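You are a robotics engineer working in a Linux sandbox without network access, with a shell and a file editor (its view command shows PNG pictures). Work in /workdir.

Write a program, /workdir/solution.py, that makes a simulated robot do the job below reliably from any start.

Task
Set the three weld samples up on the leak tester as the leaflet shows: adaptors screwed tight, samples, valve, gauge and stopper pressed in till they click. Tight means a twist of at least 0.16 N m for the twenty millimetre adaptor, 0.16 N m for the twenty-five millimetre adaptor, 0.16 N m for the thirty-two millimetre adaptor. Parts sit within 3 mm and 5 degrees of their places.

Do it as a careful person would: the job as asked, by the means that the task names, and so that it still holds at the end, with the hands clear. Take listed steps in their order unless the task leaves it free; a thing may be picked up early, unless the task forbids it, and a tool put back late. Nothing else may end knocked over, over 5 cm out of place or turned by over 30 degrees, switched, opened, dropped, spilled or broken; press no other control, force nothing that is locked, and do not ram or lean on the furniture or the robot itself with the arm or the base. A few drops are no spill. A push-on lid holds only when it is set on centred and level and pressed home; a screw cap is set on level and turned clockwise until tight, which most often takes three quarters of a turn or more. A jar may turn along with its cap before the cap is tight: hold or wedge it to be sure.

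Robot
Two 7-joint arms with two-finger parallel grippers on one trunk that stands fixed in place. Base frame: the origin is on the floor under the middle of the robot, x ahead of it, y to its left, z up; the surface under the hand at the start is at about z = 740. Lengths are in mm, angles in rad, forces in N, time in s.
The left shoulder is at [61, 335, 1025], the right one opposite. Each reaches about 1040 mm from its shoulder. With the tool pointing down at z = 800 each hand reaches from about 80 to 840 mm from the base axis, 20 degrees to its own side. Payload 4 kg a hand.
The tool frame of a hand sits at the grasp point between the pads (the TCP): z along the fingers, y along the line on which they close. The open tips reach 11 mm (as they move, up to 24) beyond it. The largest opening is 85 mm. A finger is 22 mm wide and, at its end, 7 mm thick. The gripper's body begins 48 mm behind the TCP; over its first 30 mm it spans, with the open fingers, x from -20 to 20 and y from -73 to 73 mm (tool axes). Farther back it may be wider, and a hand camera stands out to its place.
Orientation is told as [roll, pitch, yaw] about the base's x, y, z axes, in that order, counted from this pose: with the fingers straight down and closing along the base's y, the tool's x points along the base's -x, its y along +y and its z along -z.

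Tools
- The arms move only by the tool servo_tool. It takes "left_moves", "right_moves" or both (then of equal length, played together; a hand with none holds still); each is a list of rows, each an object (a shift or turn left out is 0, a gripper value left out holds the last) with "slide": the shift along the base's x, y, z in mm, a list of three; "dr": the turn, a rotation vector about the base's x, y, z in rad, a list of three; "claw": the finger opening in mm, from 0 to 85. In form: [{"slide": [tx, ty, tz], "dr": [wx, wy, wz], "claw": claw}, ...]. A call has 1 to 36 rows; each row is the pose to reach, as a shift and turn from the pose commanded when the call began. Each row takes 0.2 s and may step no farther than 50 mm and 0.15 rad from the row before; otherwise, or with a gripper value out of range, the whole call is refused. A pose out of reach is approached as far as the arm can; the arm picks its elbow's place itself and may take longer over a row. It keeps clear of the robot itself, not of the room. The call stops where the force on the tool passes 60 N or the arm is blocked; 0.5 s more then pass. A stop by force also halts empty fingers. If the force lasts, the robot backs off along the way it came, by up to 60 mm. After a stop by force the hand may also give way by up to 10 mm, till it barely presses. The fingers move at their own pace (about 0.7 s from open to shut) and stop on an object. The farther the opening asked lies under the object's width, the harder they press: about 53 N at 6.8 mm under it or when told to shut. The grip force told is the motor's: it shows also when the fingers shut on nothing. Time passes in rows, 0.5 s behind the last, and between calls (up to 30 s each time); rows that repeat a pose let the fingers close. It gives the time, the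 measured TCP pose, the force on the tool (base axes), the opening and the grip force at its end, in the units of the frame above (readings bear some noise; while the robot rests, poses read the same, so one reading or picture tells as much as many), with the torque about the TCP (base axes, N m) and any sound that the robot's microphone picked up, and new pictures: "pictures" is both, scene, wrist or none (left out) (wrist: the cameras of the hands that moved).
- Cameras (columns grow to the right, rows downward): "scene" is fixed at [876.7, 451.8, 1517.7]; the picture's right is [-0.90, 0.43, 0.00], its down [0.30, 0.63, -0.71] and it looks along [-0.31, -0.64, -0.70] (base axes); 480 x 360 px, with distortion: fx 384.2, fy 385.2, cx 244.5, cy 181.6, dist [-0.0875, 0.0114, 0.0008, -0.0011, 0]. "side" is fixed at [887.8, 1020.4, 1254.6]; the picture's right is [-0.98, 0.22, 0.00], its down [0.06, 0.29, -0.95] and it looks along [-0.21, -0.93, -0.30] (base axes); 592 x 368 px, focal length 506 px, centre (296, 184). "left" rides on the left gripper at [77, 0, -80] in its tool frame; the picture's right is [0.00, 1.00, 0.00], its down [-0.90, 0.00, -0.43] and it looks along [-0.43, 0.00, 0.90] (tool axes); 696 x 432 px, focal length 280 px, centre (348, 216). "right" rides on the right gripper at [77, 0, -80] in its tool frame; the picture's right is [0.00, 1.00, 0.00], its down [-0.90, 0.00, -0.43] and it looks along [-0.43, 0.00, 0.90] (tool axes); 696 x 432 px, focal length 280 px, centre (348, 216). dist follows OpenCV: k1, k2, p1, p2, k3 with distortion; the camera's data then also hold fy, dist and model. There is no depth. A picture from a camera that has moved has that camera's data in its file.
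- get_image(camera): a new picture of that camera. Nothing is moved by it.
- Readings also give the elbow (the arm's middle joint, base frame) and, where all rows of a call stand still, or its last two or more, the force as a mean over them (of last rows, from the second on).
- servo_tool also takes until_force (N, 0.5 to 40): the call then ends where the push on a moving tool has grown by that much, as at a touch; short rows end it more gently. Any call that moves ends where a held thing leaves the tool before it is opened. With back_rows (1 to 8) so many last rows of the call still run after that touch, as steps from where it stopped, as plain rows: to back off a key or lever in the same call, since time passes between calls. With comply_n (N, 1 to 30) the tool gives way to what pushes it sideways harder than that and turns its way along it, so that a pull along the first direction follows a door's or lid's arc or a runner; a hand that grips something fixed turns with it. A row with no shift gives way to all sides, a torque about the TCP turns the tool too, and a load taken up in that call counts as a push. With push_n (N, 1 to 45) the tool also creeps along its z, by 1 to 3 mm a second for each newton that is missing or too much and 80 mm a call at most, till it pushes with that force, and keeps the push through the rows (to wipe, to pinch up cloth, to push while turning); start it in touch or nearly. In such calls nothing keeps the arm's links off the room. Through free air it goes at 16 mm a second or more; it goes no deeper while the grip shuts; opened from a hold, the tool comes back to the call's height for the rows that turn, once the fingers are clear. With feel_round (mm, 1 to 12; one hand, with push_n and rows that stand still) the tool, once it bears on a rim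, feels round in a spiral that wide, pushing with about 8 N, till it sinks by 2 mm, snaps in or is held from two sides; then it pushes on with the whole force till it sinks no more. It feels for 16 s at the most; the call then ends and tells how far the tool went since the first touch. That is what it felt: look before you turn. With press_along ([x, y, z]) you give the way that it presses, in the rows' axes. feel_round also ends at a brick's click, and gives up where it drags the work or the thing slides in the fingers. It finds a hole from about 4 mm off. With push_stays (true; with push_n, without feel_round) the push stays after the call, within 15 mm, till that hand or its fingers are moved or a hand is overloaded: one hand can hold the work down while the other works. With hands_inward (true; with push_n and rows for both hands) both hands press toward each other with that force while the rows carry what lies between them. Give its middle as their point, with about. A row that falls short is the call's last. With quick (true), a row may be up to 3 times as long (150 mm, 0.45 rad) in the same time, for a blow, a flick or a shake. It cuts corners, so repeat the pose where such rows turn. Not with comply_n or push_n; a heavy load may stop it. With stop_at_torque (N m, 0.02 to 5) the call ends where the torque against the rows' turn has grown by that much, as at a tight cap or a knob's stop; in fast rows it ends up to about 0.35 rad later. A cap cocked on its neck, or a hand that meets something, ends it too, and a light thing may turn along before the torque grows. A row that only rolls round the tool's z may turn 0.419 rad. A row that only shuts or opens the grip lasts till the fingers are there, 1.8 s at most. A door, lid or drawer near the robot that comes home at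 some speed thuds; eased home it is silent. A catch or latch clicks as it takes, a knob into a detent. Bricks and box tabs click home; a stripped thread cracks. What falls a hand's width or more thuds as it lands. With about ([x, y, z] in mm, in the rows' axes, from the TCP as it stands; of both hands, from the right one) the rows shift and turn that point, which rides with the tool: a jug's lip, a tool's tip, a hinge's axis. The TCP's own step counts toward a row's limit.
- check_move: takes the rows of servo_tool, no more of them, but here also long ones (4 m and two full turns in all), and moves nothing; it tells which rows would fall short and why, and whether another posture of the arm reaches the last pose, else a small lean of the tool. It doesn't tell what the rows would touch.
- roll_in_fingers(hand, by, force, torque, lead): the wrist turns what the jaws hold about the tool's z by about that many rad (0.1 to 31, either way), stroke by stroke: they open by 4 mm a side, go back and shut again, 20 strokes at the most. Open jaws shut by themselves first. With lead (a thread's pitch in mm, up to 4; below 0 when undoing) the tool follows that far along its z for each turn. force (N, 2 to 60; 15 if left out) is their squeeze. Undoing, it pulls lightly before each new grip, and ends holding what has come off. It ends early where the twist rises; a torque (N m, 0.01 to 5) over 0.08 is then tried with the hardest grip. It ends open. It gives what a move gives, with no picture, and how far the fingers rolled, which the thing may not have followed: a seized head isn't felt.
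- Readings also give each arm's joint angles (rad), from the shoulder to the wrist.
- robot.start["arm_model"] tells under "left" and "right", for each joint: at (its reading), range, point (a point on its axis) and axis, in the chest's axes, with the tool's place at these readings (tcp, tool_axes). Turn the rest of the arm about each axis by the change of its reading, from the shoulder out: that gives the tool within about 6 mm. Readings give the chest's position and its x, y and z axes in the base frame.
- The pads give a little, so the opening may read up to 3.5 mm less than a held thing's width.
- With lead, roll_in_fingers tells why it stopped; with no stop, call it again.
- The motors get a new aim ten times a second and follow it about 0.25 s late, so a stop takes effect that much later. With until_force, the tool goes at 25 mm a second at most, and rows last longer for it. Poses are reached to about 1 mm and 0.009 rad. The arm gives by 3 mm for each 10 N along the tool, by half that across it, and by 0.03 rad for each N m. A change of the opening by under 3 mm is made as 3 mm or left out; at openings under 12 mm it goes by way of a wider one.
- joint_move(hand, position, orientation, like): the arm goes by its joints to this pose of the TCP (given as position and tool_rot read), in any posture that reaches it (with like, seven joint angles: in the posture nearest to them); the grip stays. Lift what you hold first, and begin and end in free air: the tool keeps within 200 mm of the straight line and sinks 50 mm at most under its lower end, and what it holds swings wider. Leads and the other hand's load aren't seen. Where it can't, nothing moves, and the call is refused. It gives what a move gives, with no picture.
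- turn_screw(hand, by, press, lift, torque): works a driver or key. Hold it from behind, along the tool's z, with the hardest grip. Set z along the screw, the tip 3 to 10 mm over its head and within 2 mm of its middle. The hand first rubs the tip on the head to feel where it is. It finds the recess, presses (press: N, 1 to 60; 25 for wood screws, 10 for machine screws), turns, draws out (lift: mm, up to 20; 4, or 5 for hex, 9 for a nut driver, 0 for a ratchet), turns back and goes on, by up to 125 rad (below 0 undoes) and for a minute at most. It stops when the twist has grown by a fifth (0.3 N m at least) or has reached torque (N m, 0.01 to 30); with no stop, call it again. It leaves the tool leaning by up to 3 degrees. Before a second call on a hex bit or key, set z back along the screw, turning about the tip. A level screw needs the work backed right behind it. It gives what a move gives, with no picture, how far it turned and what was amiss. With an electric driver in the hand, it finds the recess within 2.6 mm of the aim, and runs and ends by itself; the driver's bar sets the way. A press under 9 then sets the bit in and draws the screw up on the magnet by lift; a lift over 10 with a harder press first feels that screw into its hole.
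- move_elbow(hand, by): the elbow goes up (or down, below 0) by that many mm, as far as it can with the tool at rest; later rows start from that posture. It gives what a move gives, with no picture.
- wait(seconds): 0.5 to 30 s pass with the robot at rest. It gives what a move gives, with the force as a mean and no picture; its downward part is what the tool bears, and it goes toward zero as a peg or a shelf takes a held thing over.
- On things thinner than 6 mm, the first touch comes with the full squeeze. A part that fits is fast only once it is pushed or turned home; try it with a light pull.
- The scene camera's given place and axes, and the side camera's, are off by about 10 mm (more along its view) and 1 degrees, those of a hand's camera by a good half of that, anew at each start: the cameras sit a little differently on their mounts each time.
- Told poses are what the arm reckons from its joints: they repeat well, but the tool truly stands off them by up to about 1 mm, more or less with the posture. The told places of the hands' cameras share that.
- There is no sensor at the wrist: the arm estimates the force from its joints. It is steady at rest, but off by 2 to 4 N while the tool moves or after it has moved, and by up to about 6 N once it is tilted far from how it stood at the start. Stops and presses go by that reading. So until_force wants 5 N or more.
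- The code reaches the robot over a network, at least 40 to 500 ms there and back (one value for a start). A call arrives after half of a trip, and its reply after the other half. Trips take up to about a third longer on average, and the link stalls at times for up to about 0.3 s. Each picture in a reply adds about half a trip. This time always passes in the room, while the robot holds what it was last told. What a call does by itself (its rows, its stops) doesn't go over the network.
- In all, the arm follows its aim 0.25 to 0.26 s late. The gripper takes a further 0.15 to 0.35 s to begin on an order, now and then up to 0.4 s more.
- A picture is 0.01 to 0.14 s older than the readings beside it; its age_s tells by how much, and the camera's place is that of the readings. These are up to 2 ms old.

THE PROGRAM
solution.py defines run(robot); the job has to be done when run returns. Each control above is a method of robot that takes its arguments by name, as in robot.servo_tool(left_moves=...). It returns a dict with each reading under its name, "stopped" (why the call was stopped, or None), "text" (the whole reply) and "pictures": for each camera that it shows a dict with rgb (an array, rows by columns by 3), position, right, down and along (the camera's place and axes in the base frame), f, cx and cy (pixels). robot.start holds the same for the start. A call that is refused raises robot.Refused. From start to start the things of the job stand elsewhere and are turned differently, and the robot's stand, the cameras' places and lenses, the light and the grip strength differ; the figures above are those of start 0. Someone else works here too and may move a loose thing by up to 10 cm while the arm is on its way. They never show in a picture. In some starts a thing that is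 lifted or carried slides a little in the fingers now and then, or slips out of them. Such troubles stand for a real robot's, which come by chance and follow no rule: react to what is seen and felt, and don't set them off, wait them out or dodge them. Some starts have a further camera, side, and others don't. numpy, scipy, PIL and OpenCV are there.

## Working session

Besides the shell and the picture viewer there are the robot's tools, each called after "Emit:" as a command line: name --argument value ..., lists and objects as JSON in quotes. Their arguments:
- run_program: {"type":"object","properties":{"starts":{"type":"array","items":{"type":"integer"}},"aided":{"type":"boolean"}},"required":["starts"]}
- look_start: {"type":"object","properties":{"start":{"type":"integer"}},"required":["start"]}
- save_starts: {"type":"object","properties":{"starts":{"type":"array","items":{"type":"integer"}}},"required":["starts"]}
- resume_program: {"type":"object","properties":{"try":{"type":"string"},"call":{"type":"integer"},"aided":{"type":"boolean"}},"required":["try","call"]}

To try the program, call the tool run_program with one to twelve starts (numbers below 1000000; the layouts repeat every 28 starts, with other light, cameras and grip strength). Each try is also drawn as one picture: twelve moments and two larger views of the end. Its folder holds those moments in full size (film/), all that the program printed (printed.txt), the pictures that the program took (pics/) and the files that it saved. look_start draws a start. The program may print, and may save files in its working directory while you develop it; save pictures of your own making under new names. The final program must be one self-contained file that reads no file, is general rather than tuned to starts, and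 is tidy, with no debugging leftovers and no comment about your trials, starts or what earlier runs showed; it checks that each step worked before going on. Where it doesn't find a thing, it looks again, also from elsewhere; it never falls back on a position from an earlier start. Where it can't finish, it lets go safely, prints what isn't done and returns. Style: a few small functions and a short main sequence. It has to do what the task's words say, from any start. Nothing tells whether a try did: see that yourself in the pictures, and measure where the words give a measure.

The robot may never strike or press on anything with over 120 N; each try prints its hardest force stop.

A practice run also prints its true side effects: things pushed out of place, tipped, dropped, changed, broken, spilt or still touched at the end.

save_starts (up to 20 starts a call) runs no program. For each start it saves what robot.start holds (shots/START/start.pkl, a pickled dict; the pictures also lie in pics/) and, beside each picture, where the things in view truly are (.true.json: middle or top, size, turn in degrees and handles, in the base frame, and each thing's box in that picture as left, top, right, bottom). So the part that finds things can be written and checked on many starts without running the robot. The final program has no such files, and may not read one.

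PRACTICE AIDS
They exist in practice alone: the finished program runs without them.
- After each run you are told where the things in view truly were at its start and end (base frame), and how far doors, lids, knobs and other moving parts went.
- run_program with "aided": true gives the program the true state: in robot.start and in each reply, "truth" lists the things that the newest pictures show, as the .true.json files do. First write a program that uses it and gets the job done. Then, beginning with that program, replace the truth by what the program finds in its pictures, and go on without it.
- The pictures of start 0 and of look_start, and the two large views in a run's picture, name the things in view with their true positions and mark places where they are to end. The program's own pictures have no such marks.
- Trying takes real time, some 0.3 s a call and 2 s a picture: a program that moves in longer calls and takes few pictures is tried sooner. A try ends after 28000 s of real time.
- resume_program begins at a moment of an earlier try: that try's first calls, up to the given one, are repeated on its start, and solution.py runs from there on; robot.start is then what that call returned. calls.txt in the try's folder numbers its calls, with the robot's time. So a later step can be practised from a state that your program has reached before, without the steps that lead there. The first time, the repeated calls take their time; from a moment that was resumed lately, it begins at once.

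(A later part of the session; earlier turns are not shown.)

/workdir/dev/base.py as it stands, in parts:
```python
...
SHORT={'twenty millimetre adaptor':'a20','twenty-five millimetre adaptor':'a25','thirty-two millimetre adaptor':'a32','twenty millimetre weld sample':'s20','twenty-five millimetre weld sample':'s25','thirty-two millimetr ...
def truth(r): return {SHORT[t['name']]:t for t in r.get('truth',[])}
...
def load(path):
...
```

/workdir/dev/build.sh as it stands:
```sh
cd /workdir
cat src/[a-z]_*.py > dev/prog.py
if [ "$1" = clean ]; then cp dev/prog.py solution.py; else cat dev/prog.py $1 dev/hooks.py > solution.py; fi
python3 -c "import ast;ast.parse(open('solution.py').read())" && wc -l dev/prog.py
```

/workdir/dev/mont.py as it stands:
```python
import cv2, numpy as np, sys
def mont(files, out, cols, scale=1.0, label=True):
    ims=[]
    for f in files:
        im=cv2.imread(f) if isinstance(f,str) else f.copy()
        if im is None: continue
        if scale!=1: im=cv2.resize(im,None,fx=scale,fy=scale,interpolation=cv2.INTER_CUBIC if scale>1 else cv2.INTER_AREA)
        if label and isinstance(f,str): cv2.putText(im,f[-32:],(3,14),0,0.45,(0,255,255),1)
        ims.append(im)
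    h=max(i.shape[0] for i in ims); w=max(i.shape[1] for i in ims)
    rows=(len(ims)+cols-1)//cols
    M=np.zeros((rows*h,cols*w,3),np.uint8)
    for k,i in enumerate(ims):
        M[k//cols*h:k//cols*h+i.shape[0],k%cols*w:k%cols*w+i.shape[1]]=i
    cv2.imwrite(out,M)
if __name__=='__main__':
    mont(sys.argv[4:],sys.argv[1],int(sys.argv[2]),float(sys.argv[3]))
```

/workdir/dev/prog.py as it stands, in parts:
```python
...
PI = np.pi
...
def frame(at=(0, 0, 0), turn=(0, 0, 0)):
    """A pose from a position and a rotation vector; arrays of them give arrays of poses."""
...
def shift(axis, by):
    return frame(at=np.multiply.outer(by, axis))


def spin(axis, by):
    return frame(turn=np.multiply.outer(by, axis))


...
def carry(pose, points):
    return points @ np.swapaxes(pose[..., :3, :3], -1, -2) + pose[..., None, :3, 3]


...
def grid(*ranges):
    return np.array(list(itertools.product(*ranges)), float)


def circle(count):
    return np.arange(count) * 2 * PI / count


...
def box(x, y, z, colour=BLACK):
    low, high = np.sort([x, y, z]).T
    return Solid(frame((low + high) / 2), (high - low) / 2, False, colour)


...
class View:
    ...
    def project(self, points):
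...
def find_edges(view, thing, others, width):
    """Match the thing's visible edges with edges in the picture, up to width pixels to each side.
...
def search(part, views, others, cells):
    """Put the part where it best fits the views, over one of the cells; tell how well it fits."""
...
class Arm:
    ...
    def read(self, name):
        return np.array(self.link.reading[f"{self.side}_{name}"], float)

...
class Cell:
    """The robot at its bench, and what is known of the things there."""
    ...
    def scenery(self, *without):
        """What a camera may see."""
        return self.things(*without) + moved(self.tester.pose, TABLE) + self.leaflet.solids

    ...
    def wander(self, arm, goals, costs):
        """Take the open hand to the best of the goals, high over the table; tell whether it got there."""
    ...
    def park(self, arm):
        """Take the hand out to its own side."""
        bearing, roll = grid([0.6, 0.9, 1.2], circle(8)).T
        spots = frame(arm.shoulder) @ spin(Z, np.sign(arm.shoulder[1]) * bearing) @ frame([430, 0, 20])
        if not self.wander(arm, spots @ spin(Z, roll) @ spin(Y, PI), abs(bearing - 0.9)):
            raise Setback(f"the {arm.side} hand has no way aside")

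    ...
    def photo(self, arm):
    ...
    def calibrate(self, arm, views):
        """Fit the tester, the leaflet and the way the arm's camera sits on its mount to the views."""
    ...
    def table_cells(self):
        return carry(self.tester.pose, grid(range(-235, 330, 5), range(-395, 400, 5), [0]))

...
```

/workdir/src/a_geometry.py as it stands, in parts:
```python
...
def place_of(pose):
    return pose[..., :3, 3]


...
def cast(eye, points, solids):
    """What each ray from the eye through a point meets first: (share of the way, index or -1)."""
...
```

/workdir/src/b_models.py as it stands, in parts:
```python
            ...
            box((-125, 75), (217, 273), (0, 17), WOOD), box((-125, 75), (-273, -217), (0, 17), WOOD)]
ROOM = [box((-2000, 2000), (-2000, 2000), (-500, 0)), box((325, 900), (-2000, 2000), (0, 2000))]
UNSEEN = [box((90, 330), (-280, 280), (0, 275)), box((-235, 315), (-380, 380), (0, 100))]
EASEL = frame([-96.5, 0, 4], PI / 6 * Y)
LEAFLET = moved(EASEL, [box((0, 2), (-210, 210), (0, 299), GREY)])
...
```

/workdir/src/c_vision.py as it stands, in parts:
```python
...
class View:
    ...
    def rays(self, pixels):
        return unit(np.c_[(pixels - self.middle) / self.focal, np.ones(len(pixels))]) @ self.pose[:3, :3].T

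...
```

Emit:
run_program --starts '[16,17,18,19,20,21,22,23,24,25,26,27]' --aided true

```text
start 16: the program ran to its end; ended at 49 s after 18 calls; force stops 0; side effects: none; picture: runs/013_start16/film.png
truly, at the start (base frame, mm): twenty millimetre adaptor middle [587.0, 217.0, 756.0], turned -87.0 degrees; twenty millimetre weld sample middle [444.0, 654.0, 753.0], turned 60.0 degrees; bleed valve middle [351.0, 184.0, 755.0], turned -113.0 degrees; twenty-five millimetre adaptor middle [430.0, 163.0, 756.0], turned 175.0 degrees; twenty-five millimetre weld sample middle [334.0, 444.0, 756.0], turned -117.0 degrees; pressure gauge middle [561.0, 19.0, 755.0], turned -101.0 degrees; thirty-two millimetre adaptor middle [442.0, 390.0, 756.0], turned 108.0 degrees; thirty-two millimetre weld sample middle [499.0, 513.0, 760.0], turned 95.0 degrees; blanking stopper middle [384.0, 1.0, 760.0], turned -40.0 degrees
truly, at the end (base frame, mm): twenty millimetre adaptor middle [587.0, 217.0, 756.0], turned -87.0 degrees; twenty millimetre weld sample middle [444.0, 654.0, 753.0], turned 60.0 degrees; bleed valve middle [351.0, 184.0, 755.0], turned -113.0 degrees; twenty-five millimetre adaptor middle [430.0, 163.0, 756.0], turned 175.0 degrees; twenty-five millimetre weld sample middle [334.0, 444.0, 756.0], turned -117.0 degrees; pressure gauge middle [561.0, 19.0, 755.0], turned -101.0 degrees; thirty-two millimetre adaptor middle [442.0, 390.0, 756.0], turned 108.0 degrees; thirty-two millimetre weld sample middle [499.0, 513.0, 760.0], turned 95.0 degrees; blanking stopper middle [384.0, 1.0, 760.0], turned -40.0 degrees
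calibrated left 6 0.5
[] [-0.76  0.62  0.83  1.93 -0.61  1.75 -1.98]
real 47 cpu 11 13:17:43

start 17: the program crashed; ended at 12 s after 3 calls; force stops 1, the hardest at 68 N; side effects: none; picture: runs/013_start17/film.png
truly, at the start (base frame, mm): twenty millimetre adaptor middle [300.0, 579.0, 756.0], turned -14.0 degrees; twenty millimetre weld sample middle [399.0, 694.0, 755.0], turned 110.0 degrees; bleed valve middle [266.0, 232.0, 755.0], turned 88.0 degrees; twenty-five millimetre adaptor middle [255.0, 852.0, 756.0], turned 63.0 degrees; twenty-five millimetre weld sample middle [543.0, 857.0, 756.0], turned 53.0 degrees; pressure gauge middle [357.0, 477.0, 755.0], turned 144.0 degrees; thirty-two millimetre adaptor middle [328.0, 377.0, 756.0], turned -82.0 degrees; thirty-two millimetre weld sample middle [472.0, 576.0, 759.0], turned -163.0 degrees; blanking stopper middle [418.0, 198.0, 760.0], turned -26.0 degrees; leaflet middle [635.0, 560.0, 873.0], turned -86.0 degrees
truly, at the end (base frame, mm): twenty millimetre adaptor middle [300.0, 579.0, 756.0], turned -14.0 degrees; twenty millimetre weld sample middle [399.0, 694.0, 755.0], turned 110.0 degrees; bleed valve middle [266.0, 232.0, 755.0], turned 88.0 degrees; twenty-five millimetre adaptor middle [255.0, 852.0, 756.0], turned 63.0 degrees; twenty-five millimetre weld sample middle [543.0, 857.0, 756.0], turned 53.0 degrees; pressure gauge middle [357.0, 477.0, 755.0], turned 144.0 degrees; thirty-two millimetre adaptor middle [328.0, 377.0, 756.0], turned -82.0 degrees; thirty-two millimetre weld sample middle [472.0, 576.0, 759.0], turned -163.0 degrees; blanking stopper middle [418.0, 198.0, 760.0], turned -26.0 degrees; leaflet middle [635.0, 560.0, 873.0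], turned -86.0 degrees
real 9 cpu 1 13:17:07
Traceback (most recent call last):
  File "solution.py", line 896, in run
    try: _run(_Log(robot))
         ~~~~^^^^^^^^^^^^^
  File "solution.py", line 871, in run
    cell.survey(min(cell.arms, key=lambda arm: norm(arm.shoulder - place_of(cell.tester.pose))))
    ~~~~~~~~~~~^^^^^^^^^^^^^^^^^^^^^^^^^^^^^^^^^^^^^^^^^^^^^^^^^^^^^^^^^^^^^^^^^^^^^^^^^^^^^^^^^
  File "solution.py", line 787, in survey
    self.work_with(arm)
    ~~~~~~~~~~~~~~^^^^^
  File "solution.py", line 738, in work_with
    self.park(self.other(arm))
    ~~~~~~~~~^^^^^^^^^^^^^^^^^
  File "solution.py", line 733, in park
    if not self.wander(arm, spots @ spin(Z, roll) @ spin(Y, PI), abs(bearing - 0.9)):
           ~~~~~~~~~~~^^^^^^^^^^^^^^^^^^^^^^^^^^^^^^^^^^^^^^^^^^^^^^^^^^^^^^^^^^^^^^
  File "solution.py", line 725, in wander
    arm.run(way[0], 85)
    ~~~~~~~^^^^^^^^^^^^
  File "solution.py", line 672, in run
    raise Setback(f"the {self.side} hand fell short: {stopped}")
<run_path>.Setback: the right hand fell short: stopped in row 14 (right hand): the force on the tool passed its limit at 68 N (the readings are from after the stop); the commanded pose is now the measured one

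start 18: the program ran to its end; ended at 45 s after 17 calls; force stops 0; side effects: none; picture: runs/013_start18/film.png
truly, at the start (base frame, mm): twenty millimetre adaptor middle [594.0, 50.0, 756.0], turned 95.0 degrees; twenty millimetre weld sample middle [804.0, 29.0, 754.0], turned -149.0 degrees; bleed valve middle [481.0, -230.0, 755.0], turned -65.0 degrees; twenty-five millimetre adaptor middle [767.0, -9.0, 756.0], turned 66.0 degrees; twenty-five millimetre weld sample middle [687.0, 139.0, 756.0], turned 105.0 degrees; pressure gauge middle [483.0, 4.0, 755.0], turned 20.0 degrees; thirty-two millimetre adaptor middle [602.0, 191.0, 756.0], turned -66.0 degrees; thirty-two millimetre weld sample middle [720.0, 299.0, 759.0], turned 33.0 degrees; blanking stopper middle [617.0, -117.0, 760.0], turned 104.0 degrees; leaflet middle [825.0, -153.0, 873.0], turned -135.0 degrees
truly, at the end (base frame, mm): twenty millimetre adaptor middle [594.0, 50.0, 756.0], turned 95.0 degrees; twenty millimetre weld sample middle [804.0, 29.0, 754.0], turned -149.0 degrees; bleed valve middle [481.0, -230.0, 755.0], turned -65.0 degrees; twenty-five millimetre adaptor middle [767.0, -9.0, 756.0], turned 66.0 degrees; twenty-five millimetre weld sample middle [687.0, 139.0, 756.0], turned 105.0 degrees; pressure gauge middle [483.0, 4.0, 755.0], turned 20.0 degrees; thirty-two millimetre adaptor middle [602.0, 191.0, 756.0], turned -66.0 degrees; thirty-two millimetre weld sample middle [720.0, 299.0, 759.0], turned 33.0 degrees; blanking stopper middle [617.0, -117.0, 760.0], turned 104.0 degrees
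calibrated left 6 0.51
[] [ 0.55  0.39  0.72  1.6  -0.65  1.35 -2.89]
real 44 cpu 11 13:17:25

start 19: the program ran to its end; ended at 54 s after 19 calls; force stops 0; side effects: none; picture: runs/013_start19/film.png
truly, at the start (base frame, mm): twenty millimetre adaptor middle [456.0, 457.0, 756.0], turned -155.0 degrees; twenty millimetre weld sample middle [550.0, 566.0, 757.0], turned -129.0 degrees; bleed valve middle [666.0, 121.0, 755.0], turned 162.0 degrees; twenty-five millimetre adaptor middle [522.0, 456.0, 756.0], turned -97.0 degrees; twenty-five millimetre weld sample middle [725.0, 660.0, 756.0], turned -17.0 degrees; pressure gauge middle [533.0, 231.0, 755.0], turned -100.0 degrees; thirty-two millimetre adaptor middle [464.0, 354.0, 756.0], turned 91.0 degrees; thirty-two millimetre weld sample middle [474.0, 585.0, 759.0], turned 132.0 degrees; blanking stopper middle [588.0, 103.0, 760.0], turned -151.0 degrees; leaflet middle [774.0, 389.0, 873.0], turned -92.0 degrees
truly, at the end (base frame, mm): twenty millimetre adaptor middle [456.0, 457.0, 756.0], turned -155.0 degrees; twenty millimetre weld sample middle [550.0, 566.0, 757.0], turned -129.0 degrees; bleed valve middle [666.0, 121.0, 755.0], turned 162.0 degrees; twenty-five millimetre adaptor middle [522.0, 456.0, 756.0], turned -97.0 degrees; twenty-five millimetre weld sample middle [725.0, 660.0, 756.0], turned -17.0 degrees; pressure gauge middle [533.0, 231.0, 755.0], turned -100.0 degrees; thirty-two millimetre adaptor middle [464.0, 354.0, 756.0], turned 91.0 degrees; thirty-two millimetre weld sample middle [474.0, 585.0, 759.0], turned 132.0 degrees; blanking stopper middle [588.0, 103.0, 760.0], turned -151.0 degrees
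calibrated left 6 0.54
[] [-0.73  0.52  0.3   1.43 -0.41  1.45 -0.77]
real 53 cpu 11 13:17:20

start 20: the program ran to its end; ended at 50 s after 19 calls; force stops 0; side effects: none; picture: runs/013_start20/film.png
truly, at the start (base frame, mm): twenty millimetre adaptor middle [348.0, -297.0, 756.0], turned -54.0 degrees; twenty millimetre weld sample middle [422.0, 136.0, 754.0], turned -3.0 degrees; bleed valve middle [482.0, -331.0, 755.0], turned 104.0 degrees; twenty-five millimetre adaptor middle [457.0, -148.0, 756.0], turned 177.0 degrees; twenty-five millimetre weld sample middle [436.0, 318.0, 756.0], turned 76.0 degrees; pressure gauge middle [580.0, 38.0, 755.0], turned -18.0 degrees; thirty-two millimetre adaptor middle [598.0, -146.0, 756.0], turned 150.0 degrees; thirty-two millimetre weld sample middle [407.0, -67.0, 760.0], turned -74.0 degrees; blanking stopper middle [347.0, -222.0, 760.0], turned -4.0 degrees; leaflet middle [742.0, -25.0, 873.0], turned -90.0 degrees
truly, at the end (base frame, mm): twenty millimetre adaptor middle [348.0, -297.0, 756.0], turned -54.0 degrees; twenty millimetre weld sample middle [422.0, 136.0, 754.0], turned -3.0 degrees; bleed valve middle [482.0, -331.0, 755.0], turned 104.0 degrees; twenty-five millimetre adaptor middle [457.0, -148.0, 756.0], turned 177.0 degrees; twenty-five millimetre weld sample middle [436.0, 318.0, 756.0], turned 76.0 degrees; pressure gauge middle [580.0, 38.0, 755.0], turned -18.0 degrees; thirty-two millimetre adaptor middle [598.0, -146.0, 756.0], turned 150.0 degrees; thirty-two millimetre weld sample middle [407.0, -67.0, 760.0], turned -74.0 degrees; blanking stopper middle [347.0, -222.0, 760.0], turned -4.0 degrees; leaflet middle [742.0, -25.0, 873.0],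 turned -90.0 degrees
calibrated right 6 0.6
['25 mm sample'] [ 0.29  0.43 -0.64  1.39  0.21  1.54  2.84]
real 48 cpu 11 13:17:28

start 21: the program ran to its end; ended at 48 s after 18 calls; force stops 0; side effects: none; picture: runs/013_start21/film.png
truly, at the start (base frame, mm): twenty millimetre adaptor middle [277.0, 574.0, 756.0], turned -87.0 degrees; twenty millimetre weld sample middle [253.0, 381.0, 754.0], turned 110.0 degrees; bleed valve middle [508.0, 228.0, 755.0], turned -10.0 degrees; twenty-five millimetre adaptor middle [345.0, 419.0, 756.0], turned -44.0 degrees; twenty-five millimetre weld sample middle [415.0, 614.0, 756.0], turned 111.0 degrees; pressure gauge middle [369.0, 254.0, 756.0], turned -18.0 degrees; thirty-two millimetre adaptor middle [551.0, 752.0, 756.0], turned -83.0 degrees; thirty-two millimetre weld sample middle [347.0, 546.0, 760.0], turned 161.0 degrees; blanking stopper middle [277.0, 274.0, 760.0], turned 168.0 degrees; leaflet middle [626.0, 397.0, 873.0], turned -87.0 degrees
truly, at the end (base frame, mm): twenty millimetre adaptor middle [277.0, 574.0, 756.0], turned -87.0 degrees; twenty millimetre weld sample middle [253.0, 381.0, 754.0], turned 110.0 degrees; bleed valve middle [508.0, 228.0, 755.0], turned -10.0 degrees; twenty-five millimetre adaptor middle [345.0, 419.0, 756.0], turned -44.0 degrees; twenty-five millimetre weld sample middle [415.0, 614.0, 756.0], turned 111.0 degrees; pressure gauge middle [369.0, 254.0, 756.0], turned -18.0 degrees; thirty-two millimetre adaptor middle [551.0, 752.0, 756.0], turned -83.0 degrees; thirty-two millimetre weld sample middle [347.0, 546.0, 760.0], turned 161.0 degrees; blanking stopper middle [277.0, 274.0, 760.0], turned 168.0 degrees
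calibrated left 6 0.49
['gauge'] [-0.81  0.46  0.92  1.85 -0.42  1.6  -1.27]
real 47 cpu 11 13:17:13

start 22: the program ran to its end; ended at 68 s after 23 calls; force stops 0; side effects: none; picture: runs/013_start22/film.png
truly, at the start (base frame, mm): twenty millimetre adaptor middle [431.0, -157.0, 756.0], turned 47.0 degrees; twenty millimetre weld sample middle [772.0, -37.0, 754.0], turned 67.0 degrees; bleed valve middle [331.0, -253.0, 755.0], turned 174.0 degrees; twenty-five millimetre adaptor middle [530.0, -151.0, 756.0], turned 100.0 degrees; twenty-five millimetre weld sample middle [652.0, 42.0, 756.0], turned 118.0 degrees; pressure gauge middle [498.0, -265.0, 755.0], turned -161.0 degrees; thirty-two millimetre adaptor middle [544.0, -28.0, 756.0], turned -119.0 degrees; thirty-two millimetre weld sample middle [770.0, 147.0, 759.0], turned 154.0 degrees; blanking stopper middle [598.0, -449.0, 760.0], turned -128.0 degrees; leaflet middle [819.0, -285.0, 873.0], turned -139.0 degrees
truly, at the end (base frame, mm): twenty millimetre adaptor middle [431.0, -157.0, 756.0], turned 47.0 degrees; twenty millimetre weld sample middle [772.0, -37.0, 754.0], turned 67.0 degrees; bleed valve middle [331.0, -253.0, 755.0], turned 174.0 degrees; twenty-five millimetre adaptor middle [530.0, -151.0, 756.0], turned 100.0 degrees; twenty-five millimetre weld sample middle [652.0, 42.0, 756.0], turned 118.0 degrees; pressure gauge middle [498.0, -265.0, 755.0], turned -161.0 degrees; thirty-two millimetre adaptor middle [544.0, -28.0, 756.0], turned -119.0 degrees; thirty-two millimetre weld sample middle [770.0, 147.0, 759.0], turned 154.0 degrees; blanking stopper middle [598.0, -449.0, 760.0], turned -128.0 degrees
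calibrated right 6 0.61
[] [ 0.56  0.4  -0.47  1.55  0.54  1.41  2.69]
real 60 cpu 11 13:17:39

start 23: the program crashed; ended at 0 s after 0 calls; force stops 0; side effects: none; picture: runs/013_start23/film.png
truly, at the start (base frame, mm): twenty millimetre adaptor middle [409.0, 84.0, 756.0], turned 177.0 degrees; twenty millimetre weld sample middle [572.0, 139.0, 754.0], turned 105.0 degrees; bleed valve middle [428.0, -170.0, 755.0], turned -39.0 degrees; twenty-five millimetre adaptor middle [792.0, 337.0, 756.0], turned -166.0 degrees; twenty-five millimetre weld sample middle [701.0, 172.0, 756.0], turned 121.0 degrees; pressure gauge middle [526.0, -263.0, 755.0], turned -60.0 degrees; thirty-two millimetre adaptor middle [646.0, -69.0, 756.0], turned -149.0 degrees; thirty-two millimetre weld sample middle [813.0, 136.0, 759.0], turned 49.0 degrees; blanking stopper middle [467.0, -11.0, 760.0], turned 90.0 degrees; leaflet middle [790.0, -118.0, 873.0], turned -135.0 degrees
truly, at the end (base frame, mm): twenty millimetre adaptor middle [409.0, 84.0, 756.0], turned 177.0 degrees; twenty millimetre weld sample middle [572.0, 139.0, 754.0], turned 105.0 degrees; bleed valve middle [428.0, -170.0, 755.0], turned -39.0 degrees; twenty-five millimetre adaptor middle [792.0, 337.0, 756.0], turned -166.0 degrees; twenty-five millimetre weld sample middle [701.0, 172.0, 756.0], turned 121.0 degrees; pressure gauge middle [526.0, -263.0, 755.0], turned -60.0 degrees; thirty-two millimetre adaptor middle [646.0, -69.0, 756.0], turned -149.0 degrees; thirty-two millimetre weld sample middle [813.0, 136.0, 759.0], turned 49.0 degrees; blanking stopper middle [467.0, -11.0, 760.0], turned 90.0 degrees; leaflet middle [790.0, -118.0, 873.0], turned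 -135.0 degrees
real 1 cpu 1 13:16:57
Traceback (most recent call last):
  File "solution.py", line 896, in run
    try: _run(_Log(robot))
         ~~~~^^^^^^^^^^^^^
  File "solution.py", line 871, in run
    cell.survey(min(cell.arms, key=lambda arm: norm(arm.shoulder - place_of(cell.tester.pose))))
    ~~~~~~~~~~~^^^^^^^^^^^^^^^^^^^^^^^^^^^^^^^^^^^^^^^^^^^^^^^^^^^^^^^^^^^^^^^^^^^^^^^^^^^^^^^^^
  File "solution.py", line 787, in survey
    self.work_with(arm)
    ~~~~~~~~~~~~~~^^^^^
  File "solution.py", line 738, in work_with
    self.park(self.other(arm))
    ~~~~~~~~~^^^^^^^^^^^^^^^^^
  File "solution.py", line 734, in park
    raise Setback(f"the {arm.side} hand has no way aside")
<run_path>.Setback: the right hand has no way aside

start 24: the program ran to its end; ended at 52 s after 20 calls; force stops 0; side effects: none; picture: runs/013_start24/film.png
truly, at the start (base frame, mm): twenty millimetre adaptor middle [315.0, 328.0, 756.0], turned -60.0 degrees; twenty millimetre weld sample middle [411.0, 274.0, 754.0], turned -174.0 degrees; bleed valve middle [518.0, 442.0, 755.0], turned -99.0 degrees; twenty-five millimetre adaptor middle [620.0, 706.0, 756.0], turned 73.0 degrees; twenty-five millimetre weld sample middle [477.0, 708.0, 756.0], turned 103.0 degrees; pressure gauge middle [578.0, 97.0, 755.0], turned -147.0 degrees; thirty-two millimetre adaptor middle [359.0, 413.0, 756.0], turned -7.0 degrees; thirty-two millimetre weld sample middle [440.0, 567.0, 759.0], turned 99.0 degrees; blanking stopper middle [409.0, 58.0, 760.0], turned 172.0 degrees; leaflet middle [700.0, 401.0, 873.0], turned -90.0 degrees
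truly, at the end (base frame, mm): twenty millimetre adaptor middle [315.0, 328.0, 756.0], turned -60.0 degrees; twenty millimetre weld sample middle [411.0, 274.0, 754.0], turned -174.0 degrees; bleed valve middle [518.0, 442.0, 755.0], turned -99.0 degrees; twenty-five millimetre adaptor middle [620.0, 706.0, 756.0], turned 73.0 degrees; twenty-five millimetre weld sample middle [477.0, 708.0, 756.0], turned 103.0 degrees; pressure gauge middle [578.0, 97.0, 755.0], turned -147.0 degrees; thirty-two millimetre adaptor middle [359.0, 413.0, 756.0], turned -7.0 degrees; thirty-two millimetre weld sample middle [440.0, 567.0, 759.0], turned 99.0 degrees; blanking stopper middle [409.0, 58.0, 760.0], turned 172.0 degrees
calibrated left 6 0.54
[] [-1.13  0.29  0.23  1.93 -0.34  1.44 -1.68]
real 52 cpu 10 13:17:18

start 25: the program crashed; ended at 4 s after 1 calls; force stops 0; side effects: none; picture: runs/013_start25/film.png
truly, at the start (base frame, mm): twenty millimetre adaptor middle [537.0, -215.0, 756.0], turned 86.0 degrees; twenty millimetre weld sample middle [622.0, 245.0, 753.0], turned 135.0 degrees; bleed valve middle [398.0, -123.0, 755.0], turned 58.0 degrees; twenty-five millimetre adaptor middle [536.0, 158.0, 756.0], turned 123.0 degrees; twenty-five millimetre weld sample middle [712.0, 330.0, 756.0], turned 101.0 degrees; pressure gauge middle [486.0, 100.0, 755.0], turned -130.0 degrees; thirty-two millimetre adaptor middle [795.0, 100.0, 756.0], turned -167.0 degrees; thirty-two millimetre weld sample middle [784.0, 215.0, 759.0], turned 22.0 degrees; blanking stopper middle [677.0, -17.0, 760.0], turned 156.0 degrees; leaflet middle [852.0, -59.0, 873.0], turned -133.0 degrees
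truly, at the end (base frame, mm): twenty millimetre adaptor middle [537.0, -215.0, 756.0], turned 86.0 degrees; twenty millimetre weld sample middle [622.0, 245.0, 753.0], turned 135.0 degrees; bleed valve middle [398.0, -123.0, 755.0], turned 58.0 degrees; twenty-five millimetre adaptor middle [536.0, 158.0, 756.0], turned 123.0 degrees; twenty-five millimetre weld sample middle [712.0, 330.0, 756.0], turned 101.0 degrees; pressure gauge middle [486.0, 100.0, 755.0], turned -130.0 degrees; thirty-two millimetre adaptor middle [795.0, 100.0, 756.0], turned -167.0 degrees; thirty-two millimetre weld sample middle [784.0, 215.0, 759.0], turned 22.0 degrees; blanking stopper middle [677.0, -17.0, 760.0], turned 156.0 degrees; leaflet middle [852.0, -59.0, 873.0], turned -133.0 degrees
real 4 cpu 1 13:16:30
Traceback (most recent call last):
  File "solution.py", line 896, in run
    try: _run(_Log(robot))
         ~~~~^^^^^^^^^^^^^
  File "solution.py", line 871, in run
    cell.survey(min(cell.arms, key=lambda arm: norm(arm.shoulder - place_of(cell.tester.pose))))
    ~~~~~~~~~~~^^^^^^^^^^^^^^^^^^^^^^^^^^^^^^^^^^^^^^^^^^^^^^^^^^^^^^^^^^^^^^^^^^^^^^^^^^^^^^^^^
  File "solution.py", line 787, in survey
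    self.work_with(arm)
    ~~~~~~~~~~~~~~^^^^^
  File "solution.py", line 738, in work_with
    self.park(self.other(arm))
    ~~~~~~~~~^^^^^^^^^^^^^^^^^
  File "solution.py", line 734, in park
    raise Setback(f"the {arm.side} hand has no way aside")
<run_path>.Setback: the right hand has no way aside

start 26: the program crashed; ended at 3 s after 1 calls; force stops 0; side effects: none; picture: runs/013_start26/film.png
truly, at the start (base frame, mm): twenty millimetre adaptor middle [558.0, 66.0, 756.0], turned -49.0 degrees; twenty millimetre weld sample middle [671.0, 221.0, 754.0], turned 170.0 degrees; bleed valve middle [468.0, -58.0, 755.0], turned 57.0 degrees; twenty-five millimetre adaptor middle [410.0, 12.0, 756.0], turned 173.0 degrees; twenty-five millimetre weld sample middle [557.0, 162.0, 756.0], turned 97.0 degrees; pressure gauge middle [461.0, -235.0, 755.0], turned 21.0 degrees; thirty-two millimetre adaptor middle [461.0, 72.0, 756.0], turned -144.0 degrees; thirty-two millimetre weld sample middle [894.0, 227.0, 759.0], turned -12.0 degrees; blanking stopper middle [337.0, -118.0, 760.0], turned 145.0 degrees; leaflet middle [782.0, -83.0, 873.0], turned -137.0 degrees
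truly, at the end (base frame, mm): twenty millimetre adaptor middle [558.0, 66.0, 756.0], turned -49.0 degrees; twenty millimetre weld sample middle [671.0, 221.0, 754.0], turned 170.0 degrees; bleed valve middle [468.0, -58.0, 755.0], turned 57.0 degrees; twenty-five millimetre adaptor middle [410.0, 12.0, 756.0], turned 173.0 degrees; twenty-five millimetre weld sample middle [557.0, 162.0, 756.0], turned 97.0 degrees; pressure gauge middle [461.0, -235.0, 755.0], turned 21.0 degrees; thirty-two millimetre adaptor middle [461.0, 72.0, 756.0], turned -144.0 degrees; thirty-two millimetre weld sample middle [894.0, 227.0, 759.0], turned -12.0 degrees; blanking stopper middle [337.0, -118.0, 760.0], turned 145.0 degrees; leaflet middle [782.0, -83.0, 873.0], turned -137.0 degrees
real 3 cpu 1 13:16:44
Traceback (most recent call last):
  File "solution.py", line 896, in run
    try: _run(_Log(robot))
         ~~~~^^^^^^^^^^^^^
  File "solution.py", line 871, in run
    cell.survey(min(cell.arms, key=lambda arm: norm(arm.shoulder - place_of(cell.tester.pose))))
    ~~~~~~~~~~~^^^^^^^^^^^^^^^^^^^^^^^^^^^^^^^^^^^^^^^^^^^^^^^^^^^^^^^^^^^^^^^^^^^^^^^^^^^^^^^^^
  File "solution.py", line 787, in survey
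    self.work_with(arm)
    ~~~~~~~~~~~~~~^^^^^
  File "solution.py", line 738, in work_with
    self.park(self.other(arm))
    ~~~~~~~~~^^^^^^^^^^^^^^^^^
  File "solution.py", line 734, in park
    raise Setback(f"the {arm.side} hand has no way aside")
<run_path>.Setback: the right hand has no way aside

start 27: the program ran to its end; ended at 52 s after 20 calls; force stops 0; side effects: none; picture: runs/013_start27/film.png
truly, at the start (base frame, mm): twenty millimetre adaptor middle [332.0, 260.0, 756.0], turned 78.0 degrees; twenty millimetre weld sample middle [637.0, 666.0, 754.0], turned 9.0 degrees; bleed valve middle [321.0, 427.0, 755.0], turned 69.0 degrees; twenty-five millimetre adaptor middle [520.0, 410.0, 756.0], turned -43.0 degrees; twenty-five millimetre weld sample middle [330.0, 743.0, 755.0], turned 161.0 degrees; pressure gauge middle [634.0, 98.0, 755.0], turned -146.0 degrees; thirty-two millimetre adaptor middle [545.0, 498.0, 756.0], turned -6.0 degrees; thirty-two millimetre weld sample middle [361.0, 526.0, 760.0], turned 44.0 degrees; blanking stopper middle [542.0, 305.0, 760.0], turned -11.0 degrees; leaflet middle [692.0, 375.0, 873.0], turned -90.0 degrees
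truly, at the end (base frame, mm): twenty millimetre adaptor middle [332.0, 260.0, 756.0], turned 78.0 degrees; twenty millimetre weld sample middle [637.0, 666.0, 754.0], turned 9.0 degrees; bleed valve middle [321.0, 427.0, 755.0], turned 69.0 degrees; twenty-five millimetre adaptor middle [520.0, 410.0, 756.0], turned -43.0 degrees; twenty-five millimetre weld sample middle [330.0, 743.0, 755.0], turned 161.0 degrees; pressure gauge middle [634.0, 98.0, 755.0], turned -146.0 degrees; thirty-two millimetre adaptor middle [545.0, 498.0, 756.0], turned -6.0 degrees; thirty-two millimetre weld sample middle [361.0, 526.0, 760.0], turned 44.0 degrees; blanking stopper middle [542.0, 305.0, 760.0], turned -11.0 degrees
calibrated left 6 0.55
[] [-0.98  0.27  0.36  1.97 -0.38  1.43 -1.66]
real 48 cpu 11 13:17:42
```

View /workdir/runs/013_start17/film.png

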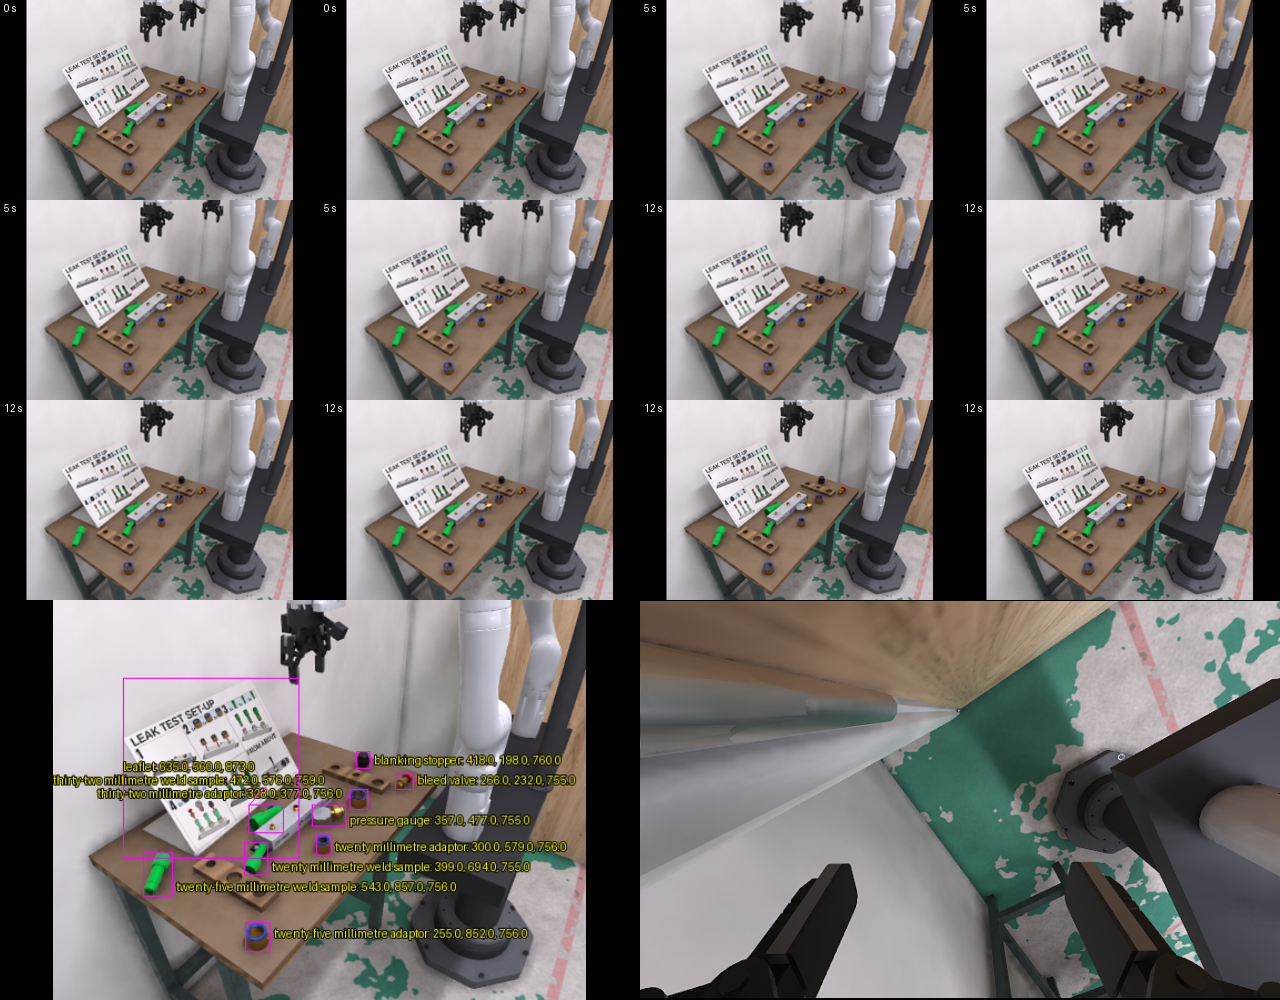

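```bash
cd /workdir/dev; python3 - <<'E'
from data import *
for s in (17,23,25,26):
    L=load(f'../runs/013_start{s}/log.pkl')
    for n,k,r in L:
        print(s,n,r['right_position'],r['right_joint angles'],r['right_force'],r['left_position'],r['left_joint angles'])
E
```

```text
17 start [450.9, 91.1, 1049.1] [0.824, 0.667, 0.007, 0.895, -0.003, 1.581, 2.323] [0.0, 0.0, 0.0] [430.8, 446.1, 1093.0] [0.042, 0.185, 0.433, 1.515, -0.077, 1.459, -2.749]
17 servo_tool [412.5, -151.6, 1047.5] [0.777, 0.218, 0.393, 1.62, -0.086, 1.319, 0.984] [0.4, 0.6, 0.0] [431.0, 446.0, 1093.0] [0.042, 0.185, 0.433, 1.515, -0.077, 1.461, -2.749]
17 servo_tool [370.0, -427.9, 1046.5] [0.422, 0.052, 0.787, 1.819, -0.045, 1.29, -0.305] [0.0, 0.0, 0.1] [431.0, 445.9, 1093.1] [0.042, 0.185, 0.433, 1.515, -0.077, 1.459, -2.749]
17 servo_tool [349.5, -617.9, 1038.1] [0.22, 0.382, 1.274, 1.679, -0.276, 1.26, -1.052] [-1.3, 0.5, 0.7] [431.2, 444.2, 1092.7] [0.044, 0.185, 0.431, 1.515, -0.079, 1.461, -2.749]
23 start [434.6, -150.9, 1087.3] [0.014, 0.302, -0.597, 1.422, 0.169, 1.47, 2.532] [0.0, 0.0, 0.0] [425.3, 174.7, 1073.3] [-0.091, 0.267, -0.648, 1.518, 0.162, 1.41, 2.578]
25 start [500.3, -212.8, 1031.0] [-0.367, 0.572, -1.068, 1.428, 0.501, 1.429, 2.44] [0.0, 0.0, 0.0] [422.4, 182.1, 1092.3] [-0.133, 0.25, -0.677, 1.48, 0.155, 1.468, 2.597]
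25 move_elbow [500.3, -212.8, 1031.1] [0.103, 0.379, -0.227, 1.445, 0.086, 1.325, 2.805] [0.3, 1.9, 0.0] [422.4, 182.1, 1092.3] [-0.133, 0.25, -0.677, 1.478, 0.155, 1.468, 2.597]
26 start [494.2, -224.8, 1041.3] [-0.305, 0.466, -0.852, 1.435, 0.351, 1.4, 2.588] [0.0, 0.0, 0.0] [487.4, 240.7, 1014.3] [-0.499, 0.586, -1.169, 1.532, 0.546, 1.384, 2.429]
26 move_elbow [494.2, -224.6, 1041.4] [-0.028, 0.37, -0.387, 1.445, 0.141, 1.354, 2.777] [0.5, -0.8, 1.1] [487.4, 240.7, 1014.3] [-0.499, 0.588, -1.169, 1.532, 0.546, 1.384, 2.429]
```

```bash
cd /workdir; python3 - <<'E'
s=open('src/e_cell.py').read()
s=s.replace('''        bearing, roll = grid([0.6, 0.9, 1.2], circle(8)).T
        spots = frame(arm.shoulder) @ spin(Z, np.sign(arm.shoulder[1]) * bearing) @ frame([430, 0, 20])
        if not self.wander(arm, spots @ spin(Z, roll) @ spin(Y, PI), abs(bearing - 0.9)):
''','''        far, bearing, roll = grid([240, 300], [0.2, 0.45, 0.7], circle(8)).T
        spots = frame(arm.shoulder + 50 * Z) @ spin(Z, np.sign(arm.shoulder[1]) * bearing) @ shift(X, far)
        if not self.wander(arm, spots @ spin(Z, roll) @ spin(Y, PI), -2 * bearing):
''')
open('src/e_cell.py','w').write(s)
s=open('src/b_models.py').read()
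s=s.replace('''ROOM = [box((-2000, 2000), (-2000, 2000), (-500, 0)), box((325, 900), (-2000, 2000), (0, 2000))]
UNSEEN = [box((90, 330), (-280, 280), (0, 275)), box((-235, 315), (-380, 380), (0, 100))]
''','''ROOM = [box((-2000, 2000), (-2000, 2000), (-500, 0)), box((325, 900), (-2000, 2000), (0, 2000)),
        box((-2000, 2000), (-2000, -1120), (0, 2000))]
UNSEEN = [box((90, 330), (-280, 280), (0, 275)), box((-235, 315), (-380, 380), (0, 100)),
          box((240, 900), (-2000, -500), (0, 2000)), box((240, 900), (500, 2000), (0, 2000))]
''')
open('src/b_models.py','w').write(s)
E
sh dev/build.sh; cat > dev/data.py <<'E'
import sys,glob,pickle,time,types,os; sys.path.insert(0,'/workdir/dev')
import numpy as np, cv2
from base import load, truth, SHORT
from mont import mont
import prog as P
from prog import *
np.set_printoptions(precision=2,suppress=True,linewidth=170)
KEYS='s32 s25 s20 a32 a25 a20 val gau sto'.split()
class Fake:
    class Refused(Exception): pass
    def __init__(s,start): s.start=start; s.next=None
    def servo_tool(s,**k): return s.next
def open_cell(path,bench=None):
    """cell + all views of a logged run"""
    L=load(path+'/log.pkl'); robot=Fake(L[0][2])
    if bench is not None: old=P.guess_bench; P.guess_bench=lambda v:bench
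    cell=Cell(robot)
    if bench is not None: P.guess_bench=old
    views=[]; T={}
    for k,(n,kw,r) in enumerate(L):
        if 'truth' in r: T={**truth(r),**T}
        if k:
            for arm in cell.arms:
                if arm.side in r.get('pictures',{}):
                    robot.next=r; v=cell.photo(arm); v.k=k; v.truth=truth(r); v.tool=arm.pose; v.gap=arm.gap; views.append(v)
    cell.by=dict(zip(KEYS,cell.parts))
    return cell,views,T,L
def survey_path(s): return sorted(glob.glob(f'/workdir/runs/01[0-4]_start{s}'))[-1]
def draw(v,things,others=[],scale=1,img=None,found=0):
    im=cv2.resize(v.rgb[...,::-1].copy(),None,fx=scale,fy=scale,interpolation=cv2.INTER_CUBIC) if img is None else img
    for t in things:
        if t.pose is None: continue
        pts,n,f,m,w=find_edges(v,t,others+[s for o in things if o is not t for s in o.solids],found or 2)
        for p,q,mm in zip(v.project(carry(t.pose,pts)),f,m):
            x,y=np.round((p+.5)*scale-.5).astype(int); im[y,x]=(255,0,255)
            if scale>2: cv2.circle(im,(x,y),1,(255,0,255),-1)
            if found and mm>0.2:
                x,y=np.round((q+.5)*scale-.5).astype(int); cv2.circle(im,(x,y),1 if scale>2 else 0,(0,255,255),-1)
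    return im
def crop(v,im,point,size,scale):
    p=(v.project(np.array(point,float))+.5)*scale-.5
    return cv2.getRectSubPix(im,(size*scale,size*scale),(float(round(p[0])),float(round(p[1]))))
PAL=np.array([[0,255,0],[255,60,0],[0,0,255],[255,255,255],[255,0,255],[0,200,255],[40,60,80]])
def classes(v): return np.clip(np.tensordot(np.dstack(v.colours)/255,PAL,1),0,255).astype(np.uint8)
E
cat > dev/t16.py <<'E'
from data import *
ims=[]
for s,k in ((20,'s25'),(21,'gau')):
    cell,views,T,L=open_cell(survey_path(s)); cell.calibrate(views[0].arm,views)
    for kk,p in cell.by.items():
        q=search(p,views,cell.scenery(p),cell.table_cells()); print(kk,round(q,2),None if p.pose is None else p.middle-T[kk]['centre'],end='; ')
        if q<.25: p.pose=None
    print()
    for v in views: ims+= [crop(v,draw(v,[cell.by[k]],cell.scenery(cell.by[k]),2),T[k]['centre'],100,2)]
    for v in views: ims+= [crop(v,cv2.resize(classes(v),None,fx=2,fy=2),T[k]['centre'],100,2)]
mont(ims,'m.png',6)
E
cd dev; python3 t16.py
```

```text
876 dev/prog.py
calibrated right 6 0.6
s32 0.47 [ 0.32  0.93 -0.45]; s25 0.21 [-0.31 -0.49 -0.12]; s20 0.56 [-0.13  1.35 -0.42]; a32 0.49 [0.27 1.25 0.05]; a25 0.39 [0.05 0.63 0.05]; a20 0.37 [-0.08  1.69  0.05]; val 0.43 [ 0.13  2.68 -0.21]; gau 0.37 [1.01 1.49 0.39]; sto 0.44 [-0.76  0.78 -0.  ]; 
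calibrated left 6 0.49
s32 0.43 [ 0.71  1.44 -0.47]; s25 0.56 [ 0.21 -0.03 -0.13]; s20 0.44 [ 0.58 -0.15 -0.44]; a32 0.41 [-0.19  0.98  0.03]; a25 0.37 [0.78 0.02 0.03]; a20 0.34 [0.35 0.21 0.03]; val 0.42 [ 2.61  0.34 -0.22]; gau 0.24 [ 1.03 -0.5  -0.62]; sto 0.39 [ 0.48 -0.2  -0.02]; 
```

View /workdir/dev/m.png

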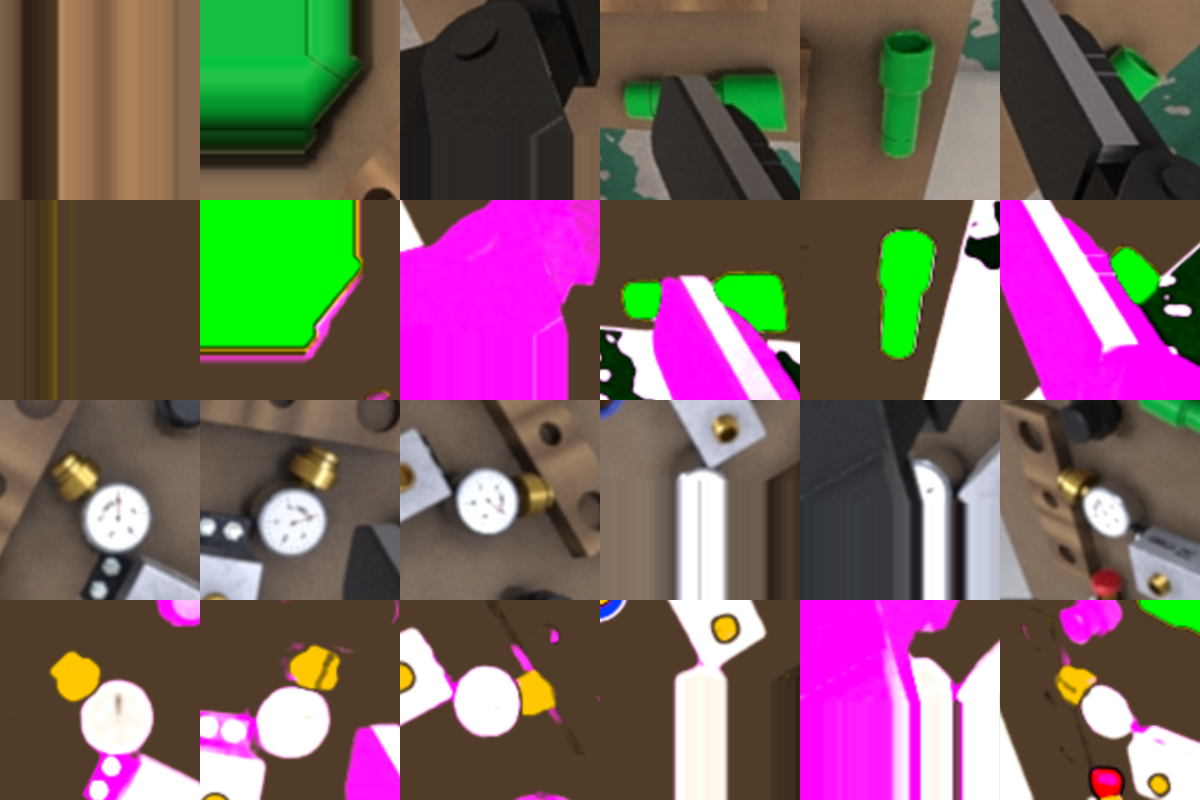

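```bash
cd /workdir/dev; cat > t17.py <<'E'
from data import *
cell,views,T,L=open_cell(survey_path(20)); cell.calibrate(views[0].arm,views)
ims=[]
for v in views[4:6]:
    px=grid(range(0,696,2),range(0,432,2)); eye=place_of(v.pose)
    hit=cast(eye,eye+v.rays(px),v.hand)[1].reshape(348,216).T
    im=np.clip(v.rgb[...,::-1]*1.6,0,255).astype(np.uint8).copy()
    m=cv2.resize((hit>=0).astype(np.uint8),(696,432),interpolation=cv2.INTER_NEAREST)
    cv2.drawContours(im,cv2.findContours(m,cv2.RETR_LIST,cv2.CHAIN_APPROX_NONE)[0],-1,(255,0,255),1)
    ims.append(im)
mont(ims,'m.png',2)
E
python3 t17.py
```

```text
calibrated right 6 0.6
```

View /workdir/dev/m.png

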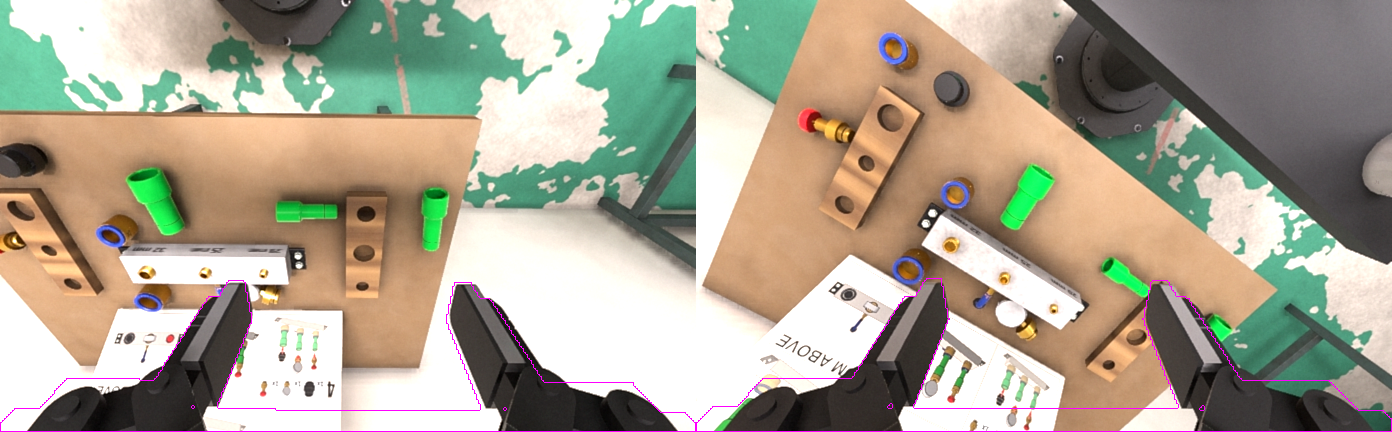

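```bash
cd /workdir/dev; cat > t16.py <<'E'
from data import *
ims=[]
for s,k in ((20,'s25'),(21,'gau')):
    cell,views,T,L=open_cell(survey_path(s)); cell.calibrate(views[0].arm,views)
    for kk,p in cell.by.items():
        q=search(p,views,cell.scenery(p),cell.table_cells())
    p=cell.by[k]; o=cell.scenery(p); print(p.pose,T[k])
    for v in views:
        pts,n,f,m,w=find_edges(v,p,o,2)
        print(len(m),(m*w).sum()/(w.sum()+1e-9))
        if len(m)>30: ims+=[crop(v,draw(v,[p],o,5,found=2),T[k]['centre'],80,5)]
mont(ims,'m.png',4,0.8)
E
python3 t16.py
```

```text
calibrated right 6 0.6
[[ -0.07  -0.01   1.   387.82]
 [  0.    -1.    -0.01 318.15]
 [  1.     0.     0.07 752.46]
 [  0.     0.     0.     1.  ]] {'name': 'twenty-five millimetre weld sample', 'centre': [436.0, 318.0, 756.0], 'size': [34.0, 34.0, 96.0], 'yaw': 76.0, 'tilt': 86, 'foot_top_z': [732.0, 779.0]}
0 0.0
18 0.3202098941402302
0 0.0
41 0.38318949137311326
102 0.35459311243490743
23 0.6295490990240623
calibrated left 6 0.49
[[  0.04   0.94   0.34 356.24]
 [  0.1   -0.34   0.93 215.69]
 [  0.99   0.    -0.1  759.61]
 [  0.     0.     0.     1.  ]] {'name': 'pressure gauge', 'centre': [369.0, 254.0, 756.0], 'size': [50.0, 34.0, 81.0], 'yaw': -18.0, 'tilt': 94, 'foot_top_z': [733.0, 779.0]}
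140 0.35653979224505616
123 0.41100921252924394
92 0.4118376993094898
0 0.0
0 0.0
95 0.37509037679407203
```

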